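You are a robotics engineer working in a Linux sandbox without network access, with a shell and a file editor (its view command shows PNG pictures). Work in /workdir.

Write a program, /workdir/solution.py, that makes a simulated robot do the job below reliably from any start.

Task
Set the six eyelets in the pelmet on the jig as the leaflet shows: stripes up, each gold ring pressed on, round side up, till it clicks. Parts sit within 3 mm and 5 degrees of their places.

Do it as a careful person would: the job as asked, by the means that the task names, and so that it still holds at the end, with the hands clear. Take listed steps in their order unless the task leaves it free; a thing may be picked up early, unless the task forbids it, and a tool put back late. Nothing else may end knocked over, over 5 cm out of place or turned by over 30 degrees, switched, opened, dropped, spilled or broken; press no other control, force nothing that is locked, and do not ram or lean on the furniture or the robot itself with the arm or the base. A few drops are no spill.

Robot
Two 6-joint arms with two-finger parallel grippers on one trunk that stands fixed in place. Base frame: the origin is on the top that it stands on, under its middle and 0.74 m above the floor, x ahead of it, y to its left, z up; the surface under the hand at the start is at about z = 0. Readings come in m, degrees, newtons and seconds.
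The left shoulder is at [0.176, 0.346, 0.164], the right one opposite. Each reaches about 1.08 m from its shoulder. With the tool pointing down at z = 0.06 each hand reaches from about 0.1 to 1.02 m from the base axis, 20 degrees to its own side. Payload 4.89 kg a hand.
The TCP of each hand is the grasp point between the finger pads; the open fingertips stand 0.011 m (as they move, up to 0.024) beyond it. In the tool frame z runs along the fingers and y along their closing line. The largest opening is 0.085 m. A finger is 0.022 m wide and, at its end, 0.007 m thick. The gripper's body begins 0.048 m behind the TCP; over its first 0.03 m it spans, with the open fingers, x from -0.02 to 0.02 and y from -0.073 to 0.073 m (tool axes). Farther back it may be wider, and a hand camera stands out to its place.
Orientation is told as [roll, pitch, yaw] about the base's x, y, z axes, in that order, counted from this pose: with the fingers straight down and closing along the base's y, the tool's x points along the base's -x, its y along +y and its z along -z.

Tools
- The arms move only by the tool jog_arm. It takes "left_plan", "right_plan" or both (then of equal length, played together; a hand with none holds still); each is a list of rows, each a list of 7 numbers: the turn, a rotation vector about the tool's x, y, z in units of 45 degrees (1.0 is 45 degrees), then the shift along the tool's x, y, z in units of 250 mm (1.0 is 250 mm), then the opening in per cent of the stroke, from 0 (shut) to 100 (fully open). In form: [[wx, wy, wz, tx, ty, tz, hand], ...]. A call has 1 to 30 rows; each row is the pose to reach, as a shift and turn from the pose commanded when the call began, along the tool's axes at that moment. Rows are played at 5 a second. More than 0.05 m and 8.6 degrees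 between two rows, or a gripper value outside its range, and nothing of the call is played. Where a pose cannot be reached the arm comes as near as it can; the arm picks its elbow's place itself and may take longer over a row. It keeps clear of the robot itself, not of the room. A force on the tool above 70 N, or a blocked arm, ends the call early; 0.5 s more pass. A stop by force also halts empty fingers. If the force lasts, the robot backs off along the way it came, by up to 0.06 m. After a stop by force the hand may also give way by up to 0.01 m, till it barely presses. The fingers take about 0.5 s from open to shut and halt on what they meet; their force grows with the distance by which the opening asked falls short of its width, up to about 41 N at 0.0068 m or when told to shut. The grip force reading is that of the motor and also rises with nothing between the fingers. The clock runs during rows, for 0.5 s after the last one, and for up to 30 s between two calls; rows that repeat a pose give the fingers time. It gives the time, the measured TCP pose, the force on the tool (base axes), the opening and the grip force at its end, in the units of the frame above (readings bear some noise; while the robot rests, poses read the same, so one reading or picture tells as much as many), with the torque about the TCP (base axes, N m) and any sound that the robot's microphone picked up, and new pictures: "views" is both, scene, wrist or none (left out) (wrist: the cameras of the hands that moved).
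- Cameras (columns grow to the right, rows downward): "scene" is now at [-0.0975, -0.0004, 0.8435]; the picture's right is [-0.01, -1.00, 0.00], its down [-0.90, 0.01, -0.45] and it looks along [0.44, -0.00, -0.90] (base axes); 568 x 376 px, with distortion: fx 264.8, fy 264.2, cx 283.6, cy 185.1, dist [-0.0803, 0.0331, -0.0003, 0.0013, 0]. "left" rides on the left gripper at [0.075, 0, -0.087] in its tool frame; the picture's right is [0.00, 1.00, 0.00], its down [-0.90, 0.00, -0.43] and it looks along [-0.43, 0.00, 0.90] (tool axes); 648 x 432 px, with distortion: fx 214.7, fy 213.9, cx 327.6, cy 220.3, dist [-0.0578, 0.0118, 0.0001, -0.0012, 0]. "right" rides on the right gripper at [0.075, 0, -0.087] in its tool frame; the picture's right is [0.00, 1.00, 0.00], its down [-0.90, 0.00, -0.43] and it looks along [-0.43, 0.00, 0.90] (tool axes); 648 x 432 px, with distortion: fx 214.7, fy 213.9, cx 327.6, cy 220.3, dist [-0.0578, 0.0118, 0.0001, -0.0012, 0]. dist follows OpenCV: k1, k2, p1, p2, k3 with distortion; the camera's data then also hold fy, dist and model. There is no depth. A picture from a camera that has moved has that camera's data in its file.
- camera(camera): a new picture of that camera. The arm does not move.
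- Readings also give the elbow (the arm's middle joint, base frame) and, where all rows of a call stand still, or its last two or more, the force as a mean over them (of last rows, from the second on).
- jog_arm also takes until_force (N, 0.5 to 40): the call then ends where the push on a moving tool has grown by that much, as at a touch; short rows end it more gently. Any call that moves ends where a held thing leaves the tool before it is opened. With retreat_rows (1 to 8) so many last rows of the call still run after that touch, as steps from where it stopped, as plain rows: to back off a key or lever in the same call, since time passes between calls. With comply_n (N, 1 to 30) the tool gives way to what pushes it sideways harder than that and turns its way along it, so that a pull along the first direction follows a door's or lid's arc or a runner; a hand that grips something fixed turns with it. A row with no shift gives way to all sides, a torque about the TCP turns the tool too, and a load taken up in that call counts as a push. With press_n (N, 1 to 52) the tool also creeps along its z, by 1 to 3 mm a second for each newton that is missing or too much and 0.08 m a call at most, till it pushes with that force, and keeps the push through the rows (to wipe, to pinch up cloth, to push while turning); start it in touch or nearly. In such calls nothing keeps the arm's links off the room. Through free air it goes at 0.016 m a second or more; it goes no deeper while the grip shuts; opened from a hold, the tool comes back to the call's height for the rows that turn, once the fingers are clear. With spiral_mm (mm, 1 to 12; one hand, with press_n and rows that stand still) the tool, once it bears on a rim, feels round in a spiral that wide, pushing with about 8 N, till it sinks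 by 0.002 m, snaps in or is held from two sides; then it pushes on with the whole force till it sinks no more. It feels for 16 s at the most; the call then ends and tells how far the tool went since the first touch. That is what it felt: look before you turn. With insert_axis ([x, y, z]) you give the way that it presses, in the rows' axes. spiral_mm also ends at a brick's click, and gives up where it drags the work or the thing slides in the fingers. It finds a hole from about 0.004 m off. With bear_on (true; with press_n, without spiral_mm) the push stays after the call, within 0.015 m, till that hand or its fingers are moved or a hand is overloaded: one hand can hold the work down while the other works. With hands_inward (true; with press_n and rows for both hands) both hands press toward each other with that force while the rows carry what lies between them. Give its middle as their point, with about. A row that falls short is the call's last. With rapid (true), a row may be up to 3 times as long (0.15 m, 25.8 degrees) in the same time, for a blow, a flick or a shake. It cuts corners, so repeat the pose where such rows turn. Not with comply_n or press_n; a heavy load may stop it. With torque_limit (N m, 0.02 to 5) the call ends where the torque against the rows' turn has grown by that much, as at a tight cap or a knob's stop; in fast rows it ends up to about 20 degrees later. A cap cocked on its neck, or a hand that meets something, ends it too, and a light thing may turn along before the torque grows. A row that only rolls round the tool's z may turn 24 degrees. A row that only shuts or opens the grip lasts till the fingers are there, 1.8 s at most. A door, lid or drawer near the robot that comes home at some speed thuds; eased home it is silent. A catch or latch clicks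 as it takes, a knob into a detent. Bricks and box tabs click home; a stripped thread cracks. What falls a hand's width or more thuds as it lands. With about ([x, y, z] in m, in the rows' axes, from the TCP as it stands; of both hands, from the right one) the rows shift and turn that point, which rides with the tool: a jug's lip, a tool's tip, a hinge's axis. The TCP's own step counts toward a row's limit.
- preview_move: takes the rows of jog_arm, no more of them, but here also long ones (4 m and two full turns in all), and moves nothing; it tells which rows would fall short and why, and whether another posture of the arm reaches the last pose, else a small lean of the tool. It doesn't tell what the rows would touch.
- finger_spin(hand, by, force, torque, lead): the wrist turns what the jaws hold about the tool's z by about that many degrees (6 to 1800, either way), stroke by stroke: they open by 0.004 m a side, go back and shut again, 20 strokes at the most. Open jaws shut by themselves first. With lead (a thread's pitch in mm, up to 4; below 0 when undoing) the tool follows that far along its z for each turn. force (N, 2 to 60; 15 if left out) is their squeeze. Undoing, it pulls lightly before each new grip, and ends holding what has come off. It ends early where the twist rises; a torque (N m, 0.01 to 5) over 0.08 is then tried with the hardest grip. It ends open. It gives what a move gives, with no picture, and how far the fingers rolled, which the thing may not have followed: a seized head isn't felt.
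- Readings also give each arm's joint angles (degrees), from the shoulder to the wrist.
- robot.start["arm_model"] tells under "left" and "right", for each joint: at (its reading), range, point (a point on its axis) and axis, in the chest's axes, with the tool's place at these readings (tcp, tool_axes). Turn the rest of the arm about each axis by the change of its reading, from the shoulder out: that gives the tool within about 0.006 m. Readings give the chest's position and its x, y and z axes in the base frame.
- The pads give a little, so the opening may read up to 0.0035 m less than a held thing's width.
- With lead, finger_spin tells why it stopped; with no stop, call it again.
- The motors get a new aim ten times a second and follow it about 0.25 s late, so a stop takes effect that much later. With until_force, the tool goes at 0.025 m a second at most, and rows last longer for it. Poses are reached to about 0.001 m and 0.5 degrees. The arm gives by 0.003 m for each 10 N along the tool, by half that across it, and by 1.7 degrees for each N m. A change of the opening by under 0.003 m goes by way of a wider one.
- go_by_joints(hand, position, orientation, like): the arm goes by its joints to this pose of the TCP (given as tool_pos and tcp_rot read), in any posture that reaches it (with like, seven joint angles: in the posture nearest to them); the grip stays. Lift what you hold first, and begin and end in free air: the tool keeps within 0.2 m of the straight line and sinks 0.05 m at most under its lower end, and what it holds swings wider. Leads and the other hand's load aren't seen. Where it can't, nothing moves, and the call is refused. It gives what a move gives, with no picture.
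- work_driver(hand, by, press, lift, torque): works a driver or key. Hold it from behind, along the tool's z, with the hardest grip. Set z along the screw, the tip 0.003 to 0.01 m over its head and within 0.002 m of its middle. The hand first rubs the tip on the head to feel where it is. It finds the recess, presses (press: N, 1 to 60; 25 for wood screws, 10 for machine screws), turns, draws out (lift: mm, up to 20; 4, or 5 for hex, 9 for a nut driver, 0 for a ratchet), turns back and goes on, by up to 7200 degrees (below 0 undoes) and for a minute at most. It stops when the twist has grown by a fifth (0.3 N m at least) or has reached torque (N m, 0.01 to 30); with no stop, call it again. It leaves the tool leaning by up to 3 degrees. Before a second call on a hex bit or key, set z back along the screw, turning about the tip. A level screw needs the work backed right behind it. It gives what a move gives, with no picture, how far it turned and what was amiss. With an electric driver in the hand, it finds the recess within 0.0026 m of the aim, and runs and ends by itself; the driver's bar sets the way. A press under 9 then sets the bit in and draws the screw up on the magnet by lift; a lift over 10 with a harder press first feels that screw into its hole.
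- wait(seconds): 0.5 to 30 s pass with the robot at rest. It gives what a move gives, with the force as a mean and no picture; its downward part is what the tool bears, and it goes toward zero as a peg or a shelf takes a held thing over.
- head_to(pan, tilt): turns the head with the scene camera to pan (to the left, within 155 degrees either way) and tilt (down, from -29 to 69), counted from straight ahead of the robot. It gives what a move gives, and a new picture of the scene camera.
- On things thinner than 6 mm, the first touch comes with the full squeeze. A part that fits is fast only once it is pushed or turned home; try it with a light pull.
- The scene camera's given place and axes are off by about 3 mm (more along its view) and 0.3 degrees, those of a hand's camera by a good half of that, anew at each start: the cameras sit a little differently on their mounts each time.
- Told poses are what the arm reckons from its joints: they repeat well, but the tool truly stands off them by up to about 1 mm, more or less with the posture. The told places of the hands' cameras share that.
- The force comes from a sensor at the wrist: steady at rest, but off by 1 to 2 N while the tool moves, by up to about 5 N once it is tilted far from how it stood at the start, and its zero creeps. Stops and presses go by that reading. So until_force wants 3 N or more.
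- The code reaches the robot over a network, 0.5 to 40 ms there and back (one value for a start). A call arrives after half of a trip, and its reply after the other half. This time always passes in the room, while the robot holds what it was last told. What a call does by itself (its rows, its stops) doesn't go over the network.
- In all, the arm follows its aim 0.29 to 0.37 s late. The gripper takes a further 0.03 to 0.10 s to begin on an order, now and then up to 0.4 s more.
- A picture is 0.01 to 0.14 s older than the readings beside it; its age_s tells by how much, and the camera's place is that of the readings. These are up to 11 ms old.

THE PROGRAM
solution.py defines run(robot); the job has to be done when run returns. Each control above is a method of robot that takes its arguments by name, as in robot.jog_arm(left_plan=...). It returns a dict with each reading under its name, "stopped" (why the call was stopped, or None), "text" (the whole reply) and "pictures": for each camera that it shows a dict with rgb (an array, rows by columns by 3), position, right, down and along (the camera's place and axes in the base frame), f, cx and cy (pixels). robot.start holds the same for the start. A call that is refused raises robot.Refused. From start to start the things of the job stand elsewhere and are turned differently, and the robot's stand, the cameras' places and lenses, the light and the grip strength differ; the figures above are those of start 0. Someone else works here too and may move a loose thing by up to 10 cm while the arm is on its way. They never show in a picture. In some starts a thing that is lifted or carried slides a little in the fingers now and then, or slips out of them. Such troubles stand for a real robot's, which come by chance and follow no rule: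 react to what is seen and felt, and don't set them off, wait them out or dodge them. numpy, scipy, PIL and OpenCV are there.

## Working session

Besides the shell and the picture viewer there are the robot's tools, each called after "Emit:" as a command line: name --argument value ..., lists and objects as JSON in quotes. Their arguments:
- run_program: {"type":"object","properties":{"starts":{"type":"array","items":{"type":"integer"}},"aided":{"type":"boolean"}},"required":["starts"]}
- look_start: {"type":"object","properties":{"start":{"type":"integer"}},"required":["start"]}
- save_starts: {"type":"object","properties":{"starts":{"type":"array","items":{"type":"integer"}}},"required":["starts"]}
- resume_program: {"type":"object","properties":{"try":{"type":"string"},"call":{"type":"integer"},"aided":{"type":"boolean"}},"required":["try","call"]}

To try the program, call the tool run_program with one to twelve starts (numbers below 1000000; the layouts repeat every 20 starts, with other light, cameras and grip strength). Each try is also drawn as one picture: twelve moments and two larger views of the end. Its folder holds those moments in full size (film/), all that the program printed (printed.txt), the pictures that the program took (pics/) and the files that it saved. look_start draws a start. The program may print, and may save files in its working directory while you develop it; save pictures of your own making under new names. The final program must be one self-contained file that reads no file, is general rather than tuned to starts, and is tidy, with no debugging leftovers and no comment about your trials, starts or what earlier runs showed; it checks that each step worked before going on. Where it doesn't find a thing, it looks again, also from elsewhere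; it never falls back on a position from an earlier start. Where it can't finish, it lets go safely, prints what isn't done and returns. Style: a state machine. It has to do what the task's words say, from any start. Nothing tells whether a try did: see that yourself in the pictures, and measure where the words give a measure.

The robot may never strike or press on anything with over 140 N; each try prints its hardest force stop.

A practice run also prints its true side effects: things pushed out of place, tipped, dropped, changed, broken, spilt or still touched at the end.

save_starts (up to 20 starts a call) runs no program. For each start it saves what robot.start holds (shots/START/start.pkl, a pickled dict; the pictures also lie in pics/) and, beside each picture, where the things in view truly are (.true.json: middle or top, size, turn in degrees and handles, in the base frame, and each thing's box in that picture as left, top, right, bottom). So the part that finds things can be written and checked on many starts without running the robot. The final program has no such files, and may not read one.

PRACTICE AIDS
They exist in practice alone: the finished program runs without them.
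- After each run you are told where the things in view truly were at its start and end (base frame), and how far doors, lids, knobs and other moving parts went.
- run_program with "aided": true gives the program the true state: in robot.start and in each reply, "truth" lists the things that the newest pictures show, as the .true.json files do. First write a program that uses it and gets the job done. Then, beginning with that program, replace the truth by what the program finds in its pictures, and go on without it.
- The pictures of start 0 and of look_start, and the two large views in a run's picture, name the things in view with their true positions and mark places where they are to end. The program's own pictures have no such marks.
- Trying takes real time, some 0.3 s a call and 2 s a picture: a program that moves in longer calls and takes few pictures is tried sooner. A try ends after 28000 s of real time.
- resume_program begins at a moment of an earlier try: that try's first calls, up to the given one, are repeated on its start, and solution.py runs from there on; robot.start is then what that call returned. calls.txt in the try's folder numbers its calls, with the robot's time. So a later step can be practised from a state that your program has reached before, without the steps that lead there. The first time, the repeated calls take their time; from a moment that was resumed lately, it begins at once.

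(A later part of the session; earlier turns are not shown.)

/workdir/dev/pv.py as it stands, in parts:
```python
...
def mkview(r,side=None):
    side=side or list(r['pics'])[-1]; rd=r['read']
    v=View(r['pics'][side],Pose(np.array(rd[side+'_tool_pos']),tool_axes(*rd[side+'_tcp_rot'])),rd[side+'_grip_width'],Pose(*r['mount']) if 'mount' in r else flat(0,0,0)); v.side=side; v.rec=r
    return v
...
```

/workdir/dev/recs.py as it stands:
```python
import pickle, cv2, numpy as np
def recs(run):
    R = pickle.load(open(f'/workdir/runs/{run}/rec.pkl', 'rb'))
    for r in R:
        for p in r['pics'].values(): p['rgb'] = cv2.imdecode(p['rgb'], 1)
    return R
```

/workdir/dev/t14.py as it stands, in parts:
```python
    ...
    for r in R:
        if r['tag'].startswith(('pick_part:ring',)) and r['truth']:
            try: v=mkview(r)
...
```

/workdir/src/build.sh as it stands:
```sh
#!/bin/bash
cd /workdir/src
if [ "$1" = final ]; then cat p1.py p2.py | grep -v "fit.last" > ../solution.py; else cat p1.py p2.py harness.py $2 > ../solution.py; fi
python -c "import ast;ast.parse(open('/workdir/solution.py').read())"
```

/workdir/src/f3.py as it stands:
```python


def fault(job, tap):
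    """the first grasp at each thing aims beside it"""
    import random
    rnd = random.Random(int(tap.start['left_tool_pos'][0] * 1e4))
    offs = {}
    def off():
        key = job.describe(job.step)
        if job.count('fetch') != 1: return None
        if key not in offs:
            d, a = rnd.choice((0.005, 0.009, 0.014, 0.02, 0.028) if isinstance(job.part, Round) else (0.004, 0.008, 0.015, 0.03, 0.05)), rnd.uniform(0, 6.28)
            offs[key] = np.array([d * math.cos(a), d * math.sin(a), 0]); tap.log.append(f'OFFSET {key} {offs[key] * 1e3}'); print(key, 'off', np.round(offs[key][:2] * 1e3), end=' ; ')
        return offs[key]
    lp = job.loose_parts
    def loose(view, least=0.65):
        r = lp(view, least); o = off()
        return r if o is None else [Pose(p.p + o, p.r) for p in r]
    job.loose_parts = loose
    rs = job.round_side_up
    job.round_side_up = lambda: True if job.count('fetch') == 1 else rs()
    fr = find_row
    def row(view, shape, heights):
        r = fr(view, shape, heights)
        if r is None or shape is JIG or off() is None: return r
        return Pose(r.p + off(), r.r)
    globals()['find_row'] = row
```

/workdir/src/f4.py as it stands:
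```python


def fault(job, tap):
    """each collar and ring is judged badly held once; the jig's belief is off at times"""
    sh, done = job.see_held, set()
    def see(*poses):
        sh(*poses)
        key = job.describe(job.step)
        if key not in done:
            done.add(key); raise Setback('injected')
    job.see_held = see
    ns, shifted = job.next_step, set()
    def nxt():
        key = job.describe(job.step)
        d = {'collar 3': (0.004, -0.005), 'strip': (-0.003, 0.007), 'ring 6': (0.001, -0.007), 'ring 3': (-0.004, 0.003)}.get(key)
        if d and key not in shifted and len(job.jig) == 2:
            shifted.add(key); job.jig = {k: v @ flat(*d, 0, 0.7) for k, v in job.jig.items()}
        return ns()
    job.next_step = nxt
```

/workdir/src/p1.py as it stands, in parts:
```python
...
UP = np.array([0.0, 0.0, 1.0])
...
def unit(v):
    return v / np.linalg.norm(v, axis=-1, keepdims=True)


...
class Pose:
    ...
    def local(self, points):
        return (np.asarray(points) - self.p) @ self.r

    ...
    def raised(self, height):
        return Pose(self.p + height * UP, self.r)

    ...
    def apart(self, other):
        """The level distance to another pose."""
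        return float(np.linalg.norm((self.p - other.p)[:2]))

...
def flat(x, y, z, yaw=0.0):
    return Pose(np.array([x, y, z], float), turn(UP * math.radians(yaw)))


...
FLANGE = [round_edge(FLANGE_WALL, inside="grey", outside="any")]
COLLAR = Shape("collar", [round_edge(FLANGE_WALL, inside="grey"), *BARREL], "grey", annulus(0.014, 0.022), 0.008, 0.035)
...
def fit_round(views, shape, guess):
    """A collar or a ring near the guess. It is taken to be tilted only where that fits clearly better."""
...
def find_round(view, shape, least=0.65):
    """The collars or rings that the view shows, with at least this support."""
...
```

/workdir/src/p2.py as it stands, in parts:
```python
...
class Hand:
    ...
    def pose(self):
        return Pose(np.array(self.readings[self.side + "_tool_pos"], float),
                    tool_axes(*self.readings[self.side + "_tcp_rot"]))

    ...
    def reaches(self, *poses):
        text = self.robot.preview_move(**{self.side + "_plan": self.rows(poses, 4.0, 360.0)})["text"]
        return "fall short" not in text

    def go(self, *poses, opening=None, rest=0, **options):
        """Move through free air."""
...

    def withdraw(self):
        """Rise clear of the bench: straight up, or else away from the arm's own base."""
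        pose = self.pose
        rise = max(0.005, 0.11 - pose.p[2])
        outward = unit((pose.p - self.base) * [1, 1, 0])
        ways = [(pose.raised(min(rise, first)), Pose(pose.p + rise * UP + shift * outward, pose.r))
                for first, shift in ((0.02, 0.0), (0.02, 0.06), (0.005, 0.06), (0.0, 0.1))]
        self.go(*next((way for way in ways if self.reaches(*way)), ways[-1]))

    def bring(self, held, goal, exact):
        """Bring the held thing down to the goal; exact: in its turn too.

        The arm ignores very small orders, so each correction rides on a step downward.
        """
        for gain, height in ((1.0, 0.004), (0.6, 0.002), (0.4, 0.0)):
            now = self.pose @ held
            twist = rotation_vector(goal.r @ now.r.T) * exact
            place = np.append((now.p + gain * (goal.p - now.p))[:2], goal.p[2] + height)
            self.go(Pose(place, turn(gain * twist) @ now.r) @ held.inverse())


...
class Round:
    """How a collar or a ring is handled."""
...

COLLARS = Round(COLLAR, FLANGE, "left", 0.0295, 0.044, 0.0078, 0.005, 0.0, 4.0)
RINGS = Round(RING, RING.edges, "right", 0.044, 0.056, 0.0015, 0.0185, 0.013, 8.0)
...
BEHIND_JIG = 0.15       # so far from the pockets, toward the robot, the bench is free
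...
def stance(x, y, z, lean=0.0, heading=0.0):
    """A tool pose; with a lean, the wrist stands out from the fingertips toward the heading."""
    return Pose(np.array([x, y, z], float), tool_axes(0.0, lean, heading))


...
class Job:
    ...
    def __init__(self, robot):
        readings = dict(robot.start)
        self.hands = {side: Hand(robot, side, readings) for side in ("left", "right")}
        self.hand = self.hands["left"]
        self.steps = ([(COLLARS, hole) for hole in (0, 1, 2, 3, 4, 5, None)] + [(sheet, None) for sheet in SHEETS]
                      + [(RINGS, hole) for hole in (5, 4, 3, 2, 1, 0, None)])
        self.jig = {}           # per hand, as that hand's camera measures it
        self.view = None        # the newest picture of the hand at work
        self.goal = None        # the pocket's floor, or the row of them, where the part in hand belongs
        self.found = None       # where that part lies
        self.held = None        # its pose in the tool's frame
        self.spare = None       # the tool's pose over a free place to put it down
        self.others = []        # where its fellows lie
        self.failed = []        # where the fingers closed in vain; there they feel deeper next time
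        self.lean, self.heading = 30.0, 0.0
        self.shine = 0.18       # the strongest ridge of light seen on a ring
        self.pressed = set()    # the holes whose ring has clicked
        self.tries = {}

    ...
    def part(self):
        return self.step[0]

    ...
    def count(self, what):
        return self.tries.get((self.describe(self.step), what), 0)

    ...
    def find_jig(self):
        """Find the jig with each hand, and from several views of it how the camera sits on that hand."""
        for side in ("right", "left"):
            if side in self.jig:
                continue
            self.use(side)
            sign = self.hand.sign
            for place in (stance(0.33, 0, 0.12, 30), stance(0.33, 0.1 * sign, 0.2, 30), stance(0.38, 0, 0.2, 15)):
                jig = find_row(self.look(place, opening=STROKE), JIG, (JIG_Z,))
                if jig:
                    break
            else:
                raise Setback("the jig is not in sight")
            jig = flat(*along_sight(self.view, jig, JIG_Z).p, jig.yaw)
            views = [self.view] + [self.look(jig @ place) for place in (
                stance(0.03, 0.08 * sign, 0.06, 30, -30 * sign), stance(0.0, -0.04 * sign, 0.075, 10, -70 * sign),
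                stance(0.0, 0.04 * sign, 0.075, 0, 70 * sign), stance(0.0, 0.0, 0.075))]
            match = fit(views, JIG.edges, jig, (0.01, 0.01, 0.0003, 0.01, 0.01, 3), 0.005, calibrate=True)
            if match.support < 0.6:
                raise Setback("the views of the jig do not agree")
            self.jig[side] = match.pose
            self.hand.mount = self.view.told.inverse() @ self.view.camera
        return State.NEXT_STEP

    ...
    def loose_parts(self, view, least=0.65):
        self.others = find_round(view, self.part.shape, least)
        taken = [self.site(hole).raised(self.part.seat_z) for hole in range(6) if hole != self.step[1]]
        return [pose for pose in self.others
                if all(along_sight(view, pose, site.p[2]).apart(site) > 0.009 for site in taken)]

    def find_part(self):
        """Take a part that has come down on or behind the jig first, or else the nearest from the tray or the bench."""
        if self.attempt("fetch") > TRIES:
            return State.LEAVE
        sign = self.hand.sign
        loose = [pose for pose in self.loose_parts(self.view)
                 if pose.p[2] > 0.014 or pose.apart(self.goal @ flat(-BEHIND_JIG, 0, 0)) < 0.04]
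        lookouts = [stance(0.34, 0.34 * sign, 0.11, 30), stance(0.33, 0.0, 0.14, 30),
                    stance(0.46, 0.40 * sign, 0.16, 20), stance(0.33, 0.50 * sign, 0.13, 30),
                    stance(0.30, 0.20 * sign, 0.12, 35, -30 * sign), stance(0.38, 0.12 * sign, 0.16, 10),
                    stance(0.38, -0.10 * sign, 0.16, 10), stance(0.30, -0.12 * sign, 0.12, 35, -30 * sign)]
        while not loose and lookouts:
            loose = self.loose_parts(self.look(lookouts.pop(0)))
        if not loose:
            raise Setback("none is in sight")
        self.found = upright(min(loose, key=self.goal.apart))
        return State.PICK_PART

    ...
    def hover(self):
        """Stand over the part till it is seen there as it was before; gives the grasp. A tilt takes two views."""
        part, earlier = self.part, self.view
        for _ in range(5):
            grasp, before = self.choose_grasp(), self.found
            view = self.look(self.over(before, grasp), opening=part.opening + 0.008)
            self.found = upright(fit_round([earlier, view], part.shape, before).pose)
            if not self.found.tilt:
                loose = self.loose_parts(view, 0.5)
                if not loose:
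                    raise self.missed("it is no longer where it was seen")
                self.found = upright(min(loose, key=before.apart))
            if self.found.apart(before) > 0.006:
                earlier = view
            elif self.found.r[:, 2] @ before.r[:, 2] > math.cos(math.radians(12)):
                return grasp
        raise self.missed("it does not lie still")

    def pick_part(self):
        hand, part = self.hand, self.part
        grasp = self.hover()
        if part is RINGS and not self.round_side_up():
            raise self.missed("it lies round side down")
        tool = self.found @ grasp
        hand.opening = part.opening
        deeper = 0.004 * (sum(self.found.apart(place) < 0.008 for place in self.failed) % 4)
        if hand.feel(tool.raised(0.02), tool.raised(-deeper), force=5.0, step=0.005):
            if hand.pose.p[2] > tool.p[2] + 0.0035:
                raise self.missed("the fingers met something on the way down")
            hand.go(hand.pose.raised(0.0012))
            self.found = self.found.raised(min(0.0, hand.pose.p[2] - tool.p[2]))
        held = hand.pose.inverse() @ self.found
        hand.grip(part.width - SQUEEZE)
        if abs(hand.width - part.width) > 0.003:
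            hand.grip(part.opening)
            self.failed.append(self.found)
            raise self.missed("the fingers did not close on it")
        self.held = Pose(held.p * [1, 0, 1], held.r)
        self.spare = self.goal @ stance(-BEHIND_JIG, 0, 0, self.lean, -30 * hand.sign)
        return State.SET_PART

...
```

View /workdir/runs/033_start120/film.png

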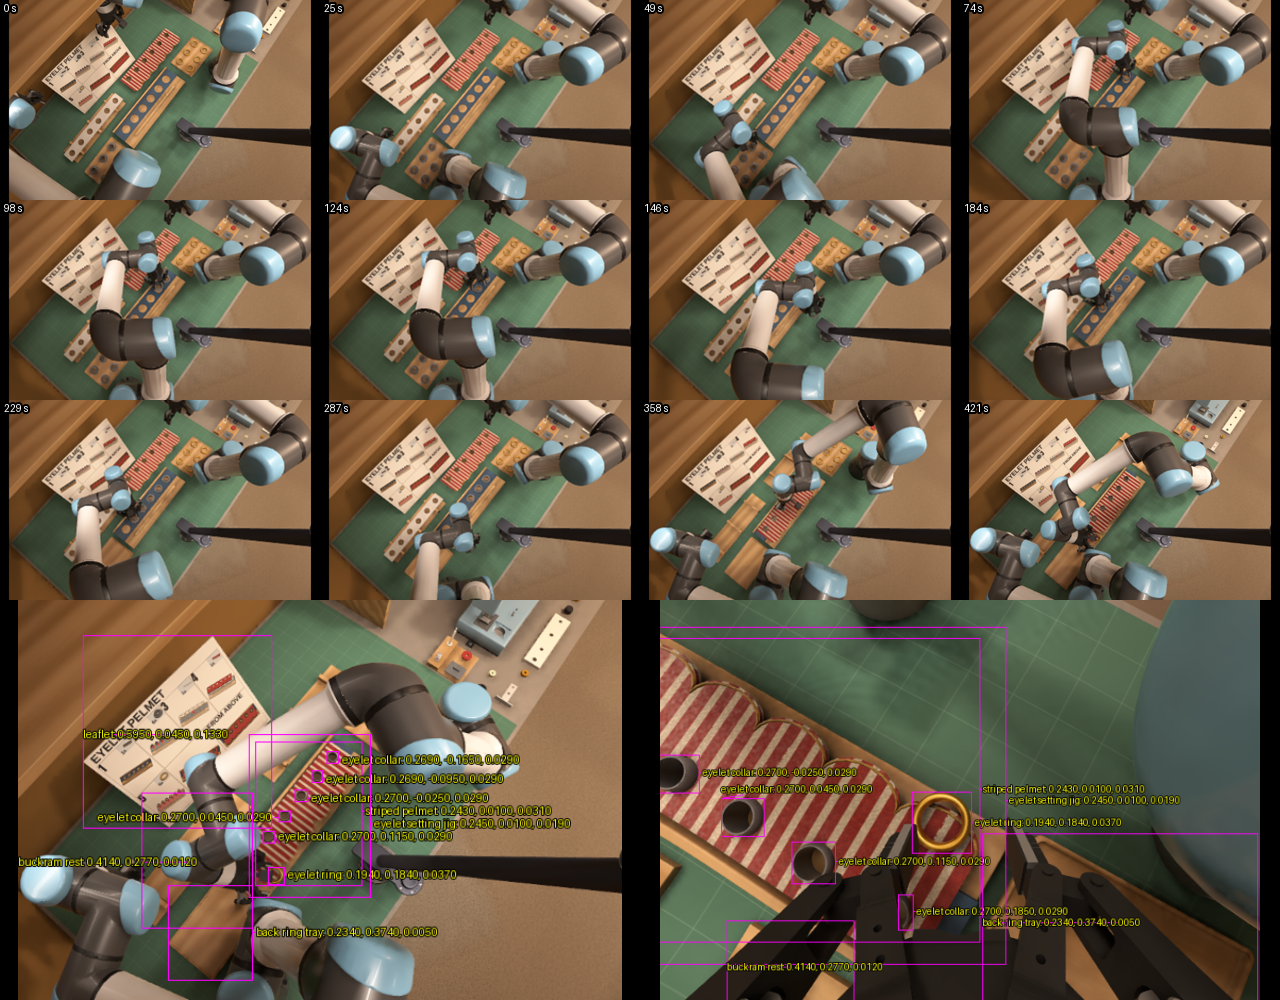

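```bash
cd /workdir && grep -n "pick_part" runs/033_start120/log.txt | grep -v prev | cut -c1-150 | sed 's/^[0-9]*://' | awk '{n=$1+0} n<175' | sed "s/jog_ //; s/pick_part://"; cd dev; cat > t20.py <<'E'
from pv import *
R=recs('033_start120')
for r in R:
    if r['tag'].startswith('pick_part:collar'):
        v=mkview(r); t=min((t for t in r['truth'] if t['name']=='eyelet collar'),key=lambda t:np.linalg.norm((v.tool.p-t['centre'])[:2]))
        f=min(find_round(v,COLLAR,.5),key=lambda p:np.linalg.norm((p.p-t['centre'])[:2]))
        m=fit_round([v],COLLAR,f)
        print(r['n'],t['centre'],np.round((f([0,0,.00925])-t['centre'])*1e3,1),round(m.support,2), np.round((m.pose([0,0,.00925])-t['centre'])*1e3,1))
E
python t20.py
```

```text
19 t48.8 collar1 {'views': 'wrist'} l [0.2761, 0.2974, 0.0775] [0.1, 29.9, -29.8] w0.0524 F[-0.7, -0.9, -0.2] g0.0  PIC12
20 t51.4 collar1 {'until_force': 5.0} l [0.2769, 0.298, 0.0393] [0.1, 29.9, -29.8] w0.0444 F[-0.6, -0.9, -0.1] g0.0 
21 t52.6 collar1 {} l [0.2769, 0.298, 0.0393] [0.1, 29.9, -29.8] w0.0299 F[-0.5, -0.7, 0.3] g44.1 
32 t69.5 collar1 {'views': 'wrist'} l [0.2448, -0.1671, 0.0851] [0.2, 30.1, -40.3] w0.0524 F[-0.4, -0.8, -0.4] g0.1  PIC17
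33 t71.7 collar1 {'until_force': 5.0} l [0.2446, -0.1672, 0.0594] [-0.5, 29.8, -40.1] w0.0444 F[-0.2, -1.0, 0.1] g0.1 
34 t72.9 collar1 {} l [0.2446, -0.1673, 0.0596] [-0.5, 29.8, -40.1] w0.0299 F[-0.6, -0.9, 0.8] g43.9 
46 t89.3 collar2 {'views': 'wrist'} l [0.202, 0.296, 0.0775] [-6.4, 33.2, -43.1] w0.0524 F[-0.8, -0.4, -0.5] g0.1  PIC22
47 t91.7 collar2 {'until_force': 5.0} l [0.2032, 0.2962, 0.0381] [0.0, 29.9, -40.1] w0.0444 F[-0.3, -0.7, 0.3] g0.0 
48 t92.9 collar2 {} l [0.2037, 0.2958, 0.0394] [-0.1, 29.9, -40.1] w0.0292 F[0.1, -1.6, 3.6] g41.9 
58 t110.5 collar2 {'views': 'wrist'} l [0.1195, -0.096, 0.0782] [0.1, 29.9, -39.7] w0.052 F[-0.5, -0.8, -0.3] g0.1  PIC25
59 t113.0 collar2 {'until_force': 5.0} l [0.1211, -0.0961, 0.0333] [0.2, 30.0, -39.7] w0.044 F[-0.5, -0.9, 0.4] g0.1 
60 t114.6 collar2 {} l [0.1212, -0.0961, 0.0344] [-0.1, 29.8, -40.3] w0.0296 F[-0.1, -1.4, 2.6] g44.1 
74 t135.5 collar3 {'views': 'wrist'} l [0.2756, 0.3727, 0.0781] [-0.2, 29.9, -12.1] w0.0524 F[-0.6, -0.6, -0.3] g0.1  PIC32
75 t138.1 collar3 {'until_force': 5.0} l [0.2764, 0.3727, 0.0385] [0.2, 29.8, -12.4] w0.0444 F[-0.8, -0.6, 0.1] g0.0 
76 t139.3 collar3 {} l [0.2765, 0.3727, 0.0389] [0.1, 29.8, -12.4] w0.0287 F[-0.6, -1.1, 1.5] g42.9 
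86 t156.7 collar3 {'views': 'wrist'} l [0.1179, -0.0258, 0.0786] [0.0, 29.9, -39.9] w0.052 F[0.1, -0.9, -0.1] g0.0  PIC35
87 t159.2 collar3 {'until_force': 5.0} l [0.1191, -0.0274, 0.0335] [0.0, 29.9, -39.9] w0.044 F[-0.2, -0.8, -0.1] g0.0 
88 t160.0 collar3 {} l [0.1193, -0.0275, 0.034] [0.0, 30.0, -39.9] w0.0296 F[0.2, -1.4, 2.0] g42.0 ['stops so far: 1, the hardest at
100 t176.1 collar4 {'views': 'wrist'} l [0.2027, 0.3714, 0.077] [0.5, 30.0, -19.0] w0.0524 F[-0.3, -0.7, 0.1] g0.0 ['stops so far: 
101 t178.6 collar4 {'until_force': 5.0} l [0.2037, 0.3714, 0.0398] [0.1, 29.7, -18.7] w0.0444 F[-0.7, -0.8, 0.2] g0.1 ['stops so fa
102 t179.8 collar4 {} l [0.2038, 0.3715, 0.0397] [-0.4, 30.0, -18.9] w0.0296 F[-0.4, -1.2, 0.1] g42.9 ['stops so far: 1, the hardes
112 t196.7 collar4 {'views': 'wrist'} l [0.1183, 0.0434, 0.0787] [-0.1, 30.1, -40.0] w0.0524 F[0.1, -0.8, 0.1] g0.1 ['stops so far:
113 t199.7 collar4 {'until_force': 5.0} l [0.12, 0.043, 0.0341] [-0.1, 30.1, -40.0] w0.0444 F[-0.3, -0.7, 0.0] g0.1 ['stops so far:
114 t200.9 collar4 {} l [0.12, 0.043, 0.0342] [-0.2, 30.1, -40.0] w0.0299 F[-0.3, -1.2, -0.1] g44.2 ['stops so far: 1, the hardest 
131 t221.7 collar5 {'views': 'wrist'} l [0.2731, 0.4485, 0.0777] [-0.1, 29.8, 7.9] w0.0529 F[0.0, -0.5, -0.1] g0.0 ['stops so far: 
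132 t224.1 collar5 {'until_force': 5.0} l [0.275, 0.447, 0.0384] [-0.1, 30.0, 7.3] w0.0435 F[-0.6, -0.2, 0.5] g0.0 ['stops so far: 
133 t225.7 collar5 {} l [0.2754, 0.4469, 0.0391] [-0.2, 30.0, 7.3] w0.0296 F[-0.7, -0.3, 2.8] g43.4 ['stops so far: 1, the hardest 
143 t243.0 collar5 {'views': 'wrist'} l [0.1186, 0.1151, 0.0775] [0.4, 29.7, -39.6] w0.0524 F[0.2, -0.7, -0.2] g0.2 ['stops so far:
144 t246.2 collar5 {'until_force': 5.0} l [0.1191, 0.1149, 0.0341] [0.0, 30.2, -40.2] w0.0444 F[-0.3, -0.9, 0.0] g0.1 ['stops so fa
145 t247.4 collar5 {} l [0.1191, 0.1149, 0.0342] [0.0, 30.3, -40.2] w0.0299 F[0.3, -0.6, 0.4] g44.1 ['stops so far: 1, the hardest 
157 t262.9 collar6 {'views': 'wrist'} l [0.2026, 0.4444, 0.0783] [-0.1, 29.7, 10.3] w0.052 F[-0.1, 0.0, -0.4] g0.0 ['stops so far: 
158 t266.0 collar6 {'until_force': 5.0} l [0.2024, 0.4473, 0.0383] [-0.1, 29.7, 10.3] w0.044 F[-0.8, -0.5, 0.4] g0.0 ['stops so far
159 t267.2 collar6 {} l [0.2031, 0.4474, 0.0391] [0.3, 30.3, 10.5] w0.0296 F[0.0, -1.2, 4.0] g43.8 ['stops so far: 1, the hardest a
169 t284.0 collar6 {'views': 'wrist'} l [0.1193, 0.1858, 0.0781] [0.2, 30.1, -39.8] w0.0524 F[0.0, -0.4, -0.2] g0.0 ['stops so far:
170 t287.0 collar6 {'until_force': 5.0} l [0.1194, 0.1845, 0.034] [0.1, 29.7, -39.9] w0.0444 F[0.0, -0.7, -0.3] g0.2 ['stops so far
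171 t288.2 collar6 {} l [0.1195, 0.1844, 0.0344] [0.1, 29.7, -39.9] w0.0299 F[-0.2, -0.8, 1.4] g44.0 ['stops so far: 1, the hardest
19 [0.272, 0.301, 0.014] [ 0.4 -0.2  0.1] 0.96 [ 0.4 -0.2  0.1]
32 [0.24, -0.164, 0.034] [ 0.8 -0.4  0.3] 0.99 [ 0.8 -0.4  0.3]
46 [0.2, 0.3, 0.014] [-0.4 -0.1 -0.2] 0.88 [-0.4 -0.1 -0.2]
58 [0.116, -0.092, 0.009] [ 1.  -0.4  0.2] 0.97 [ 1.1 -0.4 -0.2]
74 [0.27, 0.374, 0.014] [ 1.  -0.3  0.1] 0.96 [ 1.  -0.3  0. ]
86 [0.115, -0.023, 0.009] [ 0.7 -0.4  0.2] 1.0 [ 0.8 -0.4 -0.1]
100 [0.198, 0.373, 0.014] [ 1.  -0.5  0. ] 0.97 [ 1.  -0.5  0. ]
112 [0.116, 0.047, 0.009] [ 0.2 -0.8  0.2] 1.0 [ 0.2 -0.9  0. ]
131 [0.269, 0.447, 0.014] [ 0.7 -0.5 -0.2] 0.81 [ 0.7 -0.5 -0.2]
143 [0.115, 0.119, 0.009] [ 0.8 -1.   0.2] 0.9 [ 0.8 -1.   0. ]
157 [0.197, 0.446, 0.014] [ 0.7 -0.6 -0.8] 0.66 [ 0.7 -0.6 -0.8]
169 [0.116, 0.188, 0.009] [0.  0.  0.2] 0.91 [ 0.1  0.  -0.2]
```

```bash
cd /workdir/src && python - <<'E'
p=open('p2.py').read()
def rep(a,b):
    global p
    assert p.count(a)==1,(p.count(a),a)
    p=p.replace(a,b)
rep('''COLLARS = Round(COLLAR, FLANGE, "left", 0.0295, 0.044,''','''COLLARS = Round(COLLAR, FLANGE, "left", 0.0295, 0.039,''')
rep("opening=part.opening + 0.008","opening=part.width + 0.021")
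a=p.index('    def withdraw(self):'); b=p.index('    def bring(')
p=p[:a]+'''    def withdraw(self):
        """Rise clear of the bench: straight up, or else on a slant that the arm can take."""
        pose = self.pose
        rise = max(0.005, 0.11 - pose.p[2])
        outward = 0.07 * unit((pose.p - self.base) * [1, 1, 0])
        shifts = [np.zeros(3)] + [flat(0, 0, 0, angle)(outward) for angle in (0, 60, -60, 120, -120, 180)]
        ways = [(pose.raised(min(rise, first)), Pose(pose.p + rise * UP + shift, pose.r))
                for first in (0.02, 0.005, 0.0) for shift in shifts]
        self.go(*next((way for way in ways if self.reaches(*way)), ways[0]))

'''+p[b:]
rep('''        self.spare = self.goal @ stance(-BEHIND_JIG, 0, 0, self.lean, -30 * hand.sign)
''','''        aside = 0.06 * (self.put_down % 3) * hand.sign
        self.spare = self.jig[hand.side] @ stance(-BEHIND_JIG, aside, 0, self.lean, -30 * hand.sign)
''')
rep('''            self.spare = None
            if spare:
''','''            self.spare = None
            self.put_down += 1
            if spare:
''')
rep('''        self.others = []        # where its fellows lie
''','''        self.put_down = 0       # how often that was needed
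        self.others = []        # where its fellows lie
''')
rep('''        """Take a part that has come down on or behind the jig first, or else the nearest from the tray or the bench."""''',
'''        """Take a part that has come down on or behind the jig first, or else the nearest from the tray."""''')
rep('''        sign = self.hand.sign
        loose = [pose for pose in self.loose_parts(self.view)
                 if pose.p[2] > 0.014 or pose.apart(self.goal @ flat(-BEHIND_JIG, 0, 0)) < 0.04]
''','''        sign, jig = self.hand.sign, self.jig[self.hand.side]
        loose = [pose for pose in self.loose_parts(self.view) if pose.p[2] > 0.014 or jig.local(pose.p)[0] < -0.11]
''')
open('p2.py','w').write(p)
E
awk 'length>120{print FILENAME": "FNR": "length}' p1.py p2.py
python - <<'E'
p=open('/workdir/src/f4.py').read()
p=p.replace("if key not in done:","if key not in done and key in ('collar 1','collar 2','collar 6','ring 6','ring 5','ring 1'):")
open('/workdir/src/f4.py','w').write(p)
E
./build.sh dev f4.py
```

```text
(no output)
```

Emit:
run_program --starts '[122,123]' --aided true

```text
start 122: the program ran to its end; ended at 551 s after 315 calls; force stops 0; side effects: none; picture: runs/034_start122/film.png
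truly, at the start (base frame, m): buckram strip middle [0.406, 0.272, 0.025], turned -89.0 degrees; striped pelmet middle [0.395, -0.22, 0.026], turned -91.0 degrees; eyelet collar middle [0.206, 0.452, 0.014], turned -92.0 degrees; eyelet collar middle [0.203, 0.379, 0.014], turned -92.0 degrees; eyelet collar middle [0.2, 0.306, 0.014], turned -92.0 degrees; eyelet collar middle [0.277, 0.45, 0.014], turned -92.0 degrees; eyelet collar middle [0.275, 0.377, 0.014], turned -92.0 degrees; eyelet collar middle [0.272, 0.304, 0.014], turned -92.0 degrees; eyelet ring middle [0.214, -0.29, 0.009], turned -90.0 degrees; eyelet ring middle [0.214, -0.363, 0.009], turned -90.0 degrees; eyelet ring middle [0.214, -0.436, 0.009], turned -90.0 degrees; eyelet ring middle [0.286, -0.29, 0.009], turned -90.0 degrees; eyelet ring middle [0.286, -0.363, 0.009], turned -90.0 degrees; eyelet ring middle [0.286, -0.436, 0.009], turned -90.0 degrees; leaflet middle [0.585, 0.028, 0.133], turned -89.0 degrees; buckram rest middle [0.406, 0.272, 0.012], turned -89.0 degrees
truly, at the end (base frame, m): buckram strip middle [0.271, 0.011, 0.029], turned -90.0 degrees; striped pelmet middle [0.243, 0.011, 0.031], turned -90.0 degrees; eyelet collar middle [0.271, 0.185, 0.029], turned -115.0 degrees; eyelet collar middle [0.27, 0.045, 0.029], turned -104.0 degrees; eyelet collar middle [0.27, -0.095, 0.029], turned -72.0 degrees; eyelet collar middle [0.27, 0.116, 0.029], turned -130.0 degrees; eyelet collar middle [0.271, -0.025, 0.029], turned -105.0 degrees; eyelet collar middle [0.27, -0.165, 0.029], turned -93.0 degrees; eyelet ring middle [0.27, 0.116, 0.037], turned -109.0 degrees; eyelet ring middle [0.271, -0.025, 0.037], turned -80.0 degrees; eyelet ring middle [0.27, -0.165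, 0.037], turned -64.0 degrees; eyelet ring middle [0.271, 0.185, 0.037], turned -100.0 degrees; eyelet ring middle [0.27, 0.045, 0.037], turned -72.0 degrees; eyelet ring middle [0.27, -0.095, 0.037], turned -52.0 degrees; buckram rest middle [0.406, 0.272, 0.012], turned -89.0 degrees; front ring tray middle [0.25, -0.363, 0.005], turned -90.0 degrees
call 22 collar 1: injected
call 48 collar 2: injected
call 118 collar 6: injected
call 144 collar 6: the left hand was stopped: stopped in row 3 (left hand): the held thing left the tool; the commanded pose is now the measured one
call 195 ring 6: injected
call 221 ring 5: injected
call 291 ring 1: injected
END t 550.7 calls 315 finished True {('collar 1', 'fetch'): 2, ('collar 2', 'fetch'): 2, ('collar 6', 'fetch'): 3, ('collar 6', 'setback'): 2, ('collar 6', ('doubt', 2)): 2, ('ring 6', 'fetch'): 2, ('ring 5', 'fetch'): 2, ('ring 1', 'fetch'): 2}

start 123: the program ran to its end; ended at 549 s after 312 calls; force stops 0; side effects: none; picture: runs/034_start123/film.png
truly, at the start (base frame, m): buckram strip middle [0.41, 0.235, 0.025], turned -90.0 degrees; striped pelmet middle [0.419, -0.259, 0.026], turned -92.0 degrees; eyelet collar middle [0.211, 0.458, 0.014], turned -89.0 degrees; eyelet collar middle [0.213, 0.385, 0.014], turned -89.0 degrees; eyelet collar middle [0.214, 0.312, 0.014], turned -89.0 degrees; eyelet collar middle [0.283, 0.459, 0.014], turned -89.0 degrees; eyelet collar middle [0.285, 0.386, 0.014], turned -89.0 degrees; eyelet collar middle [0.286, 0.313, 0.014], turned -89.0 degrees; eyelet ring middle [0.213, -0.304, 0.009], turned -93.0 degrees; eyelet ring middle [0.209, -0.377, 0.009], turned -93.0 degrees; eyelet ring middle [0.204, -0.45, 0.009], turned -93.0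 degrees; eyelet ring middle [0.284, -0.308, 0.009], turned -93.0 degrees; eyelet ring middle [0.28, -0.381, 0.009], turned -93.0 degrees; eyelet ring middle [0.276, -0.454, 0.009], turned -93.0 degrees; leaflet middle [0.611, -0.033, 0.133], turned -89.0 degrees; pelmet rest middle [0.42, -0.259, 0.012], turned -92.0 degrees
truly, at the end (base frame, m): buckram strip middle [0.271, 0.01, 0.029], turned -90.0 degrees; striped pelmet middle [0.244, 0.01, 0.031], turned -90.0 degrees; eyelet collar middle [0.27, 0.185, 0.029], turned -124.0 degrees; eyelet collar middle [0.27, 0.046, 0.029], turned -106.0 degrees; eyelet collar middle [0.271, -0.095, 0.029], turned -74.0 degrees; eyelet collar middle [0.271, 0.115, 0.029], turned -130.0 degrees; eyelet collar middle [0.271, -0.025, 0.029], turned -110.0 degrees; eyelet collar middle [0.271, -0.165, 0.029], turned -84.0 degrees; eyelet ring middle [0.27, 0.185, 0.037], turned -109.0 degrees; eyelet ring middle [0.27, 0.046, 0.037], turned -80.0 degrees; eyelet ring middle [0.271, -0.165, 0.037], turned -62.0 degrees; eyelet ring middle [0.271, 0.115, 0.037], turned -99.0 degrees; eyelet ring middle [0.271, -0.025, 0.037], turned -73.0 degrees; eyelet ring middle [0.271, -0.095, 0.037], turned -54.0 degrees; pelmet rest middle [0.42, -0.259, 0.012], turned -92.0 degrees; back ring tray middle [0.249, 0.385, 0.005], turned -89.0 degrees
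call 22 collar 1: injected
call 48 collar 2: injected
call 118 collar 6: injected
call 192 ring 6: injected
call 218 ring 5: injected
call 288 ring 1: injected
END t 548.9 calls 312 finished True {('collar 1', 'fetch'): 2, ('collar 2', 'fetch'): 2, ('collar 6', 'fetch'): 2, ('ring 6', 'fetch'): 2, ('ring 5', 'fetch'): 2, ('ring 1', 'fetch'): 2}
```

```bash
cd /workdir && cat runs/034_start12[23]/log.txt | grep "pick_part:collar" | grep -v "prev\|views" | awk '{print}' | sed "s/jog_ //; s/pick_part://; s/{'until_force': 5.0}/feel/; s/{}/grip/" | cut -c1-150 | awk '{printf "%s %s z=%s %s %s %s %s %s |%s", $3,$4,$8,$12,$13,$14,$15,$17, ($4=="grip"?"\n":" ")}' | head -20; src/build.sh dev f3.py
```

```text
collar1 feel z=0.0391] w0.0391 F[1.1, -1.5, 1.4]  | collar1 grip z=0.039] w0.03 F[1.6, -1.5, 1.8]  |
collar1 feel z=0.0345] w0.0391 F[1.2, -1.3, 1.8]  | collar1 grip z=0.0345] w0.03 F[1.8, -1.3, 1.8]  |
collar2 feel z=0.0385] w0.0389 F[1.1, -0.7, 1.4]  | collar2 grip z=0.0388] w0.0295 F[1.4, -0.6, 2.3]  |
collar2 feel z=0.0341] w0.0389 F[0.5, -0.9, 2.0]  | collar2 grip z=0.0341] w0.0293 F[0.3, -0.5, 1.3]  |
collar3 feel z=0.038] w0.0391 F[0.9, -1.3, 3.0]  | collar3 grip z=0.0387] w0.0293 F[1.8, -1.7, 5.4]  |
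collar4 feel z=0.0381] w0.0391 F[1.4, -1.5, 1.4]  | collar4 grip z=0.0389] w0.0288 F[1.8, -2.2, 4.0]  |
collar5 feel z=0.0384] w0.0391 F[1.5, -1.8, 1.8]  | collar5 grip z=0.0386] w0.0295 F[1.9, -1.7, 3.2]  |
collar6 feel z=0.0385] w0.0389 F[2.0, -1.8, 1.6]  | collar6 grip z=0.039] w0.0288 F[2.5, -1.7, 3.5]  |
collar6 feel z=0.0337] w0.0391 F[0.9, -0.9, 1.6]  | collar6 grip z=0.0339] w0.03 F[0.6, -1.9, 2.3]  |
collar6 feel z=0.0605] w0.0389 F[1.1, -1.3, 1.8]  | collar6 grip z=0.0612] w0.0288 F[3.1, -1.2, 4.6]  |
collar1 feel z=0.0393] w0.0391 F[-0.7, -0.2, 0.2]  | collar1 grip z=0.0393] w0.0299 F[-0.9, -0.3, 0.3]  |
collar1 feel z=0.0348] w0.0389 F[-0.7, -0.6, 0.1]  | collar1 grip z=0.0348] w0.0297 F[-0.7, -0.3, 0.6]  |
collar2 feel z=0.0392] w0.0396 F[-0.3, -0.7, 0.3]  | collar2 grip z=0.0393] w0.0297 F[-0.7, -0.3, 1.0]  |
collar2 feel z=0.0347] w0.0396 F[-0.4, -0.3, 0.6]  | collar2 grip z=0.0347] w0.0292 F[-0.5, -0.4, 0.1]  |
collar3 feel z=0.0387] w0.0391 F[-0.6, -0.4, -0.2]  | collar3 grip z=0.0388] w0.0297 F[-1.0, 0.3, 0.8]  |
collar4 feel z=0.0391] w0.0391 F[-0.3, 0.1, 0.4]  | collar4 grip z=0.0391] w0.0292 F[-0.5, 0.3, 0.3]  |
collar5 feel z=0.0391] w0.0391 F[-0.9, 0.1, 0.0]  | collar5 grip z=0.0391] w0.0297 F[-0.7, 0.1, 0.1]  |
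collar6 feel z=0.0391] w0.0396 F[-0.3, 0.4, 0.1]  | collar6 grip z=0.0391] w0.0288 F[-0.5, 0.5, -0.1]  |
collar6 feel z=0.0344] w0.0391 F[-0.6, 0.1, 0.1]  | collar6 grip z=0.0345] w0.0299 F[-0.6, 0.2, 0.3]  |
```

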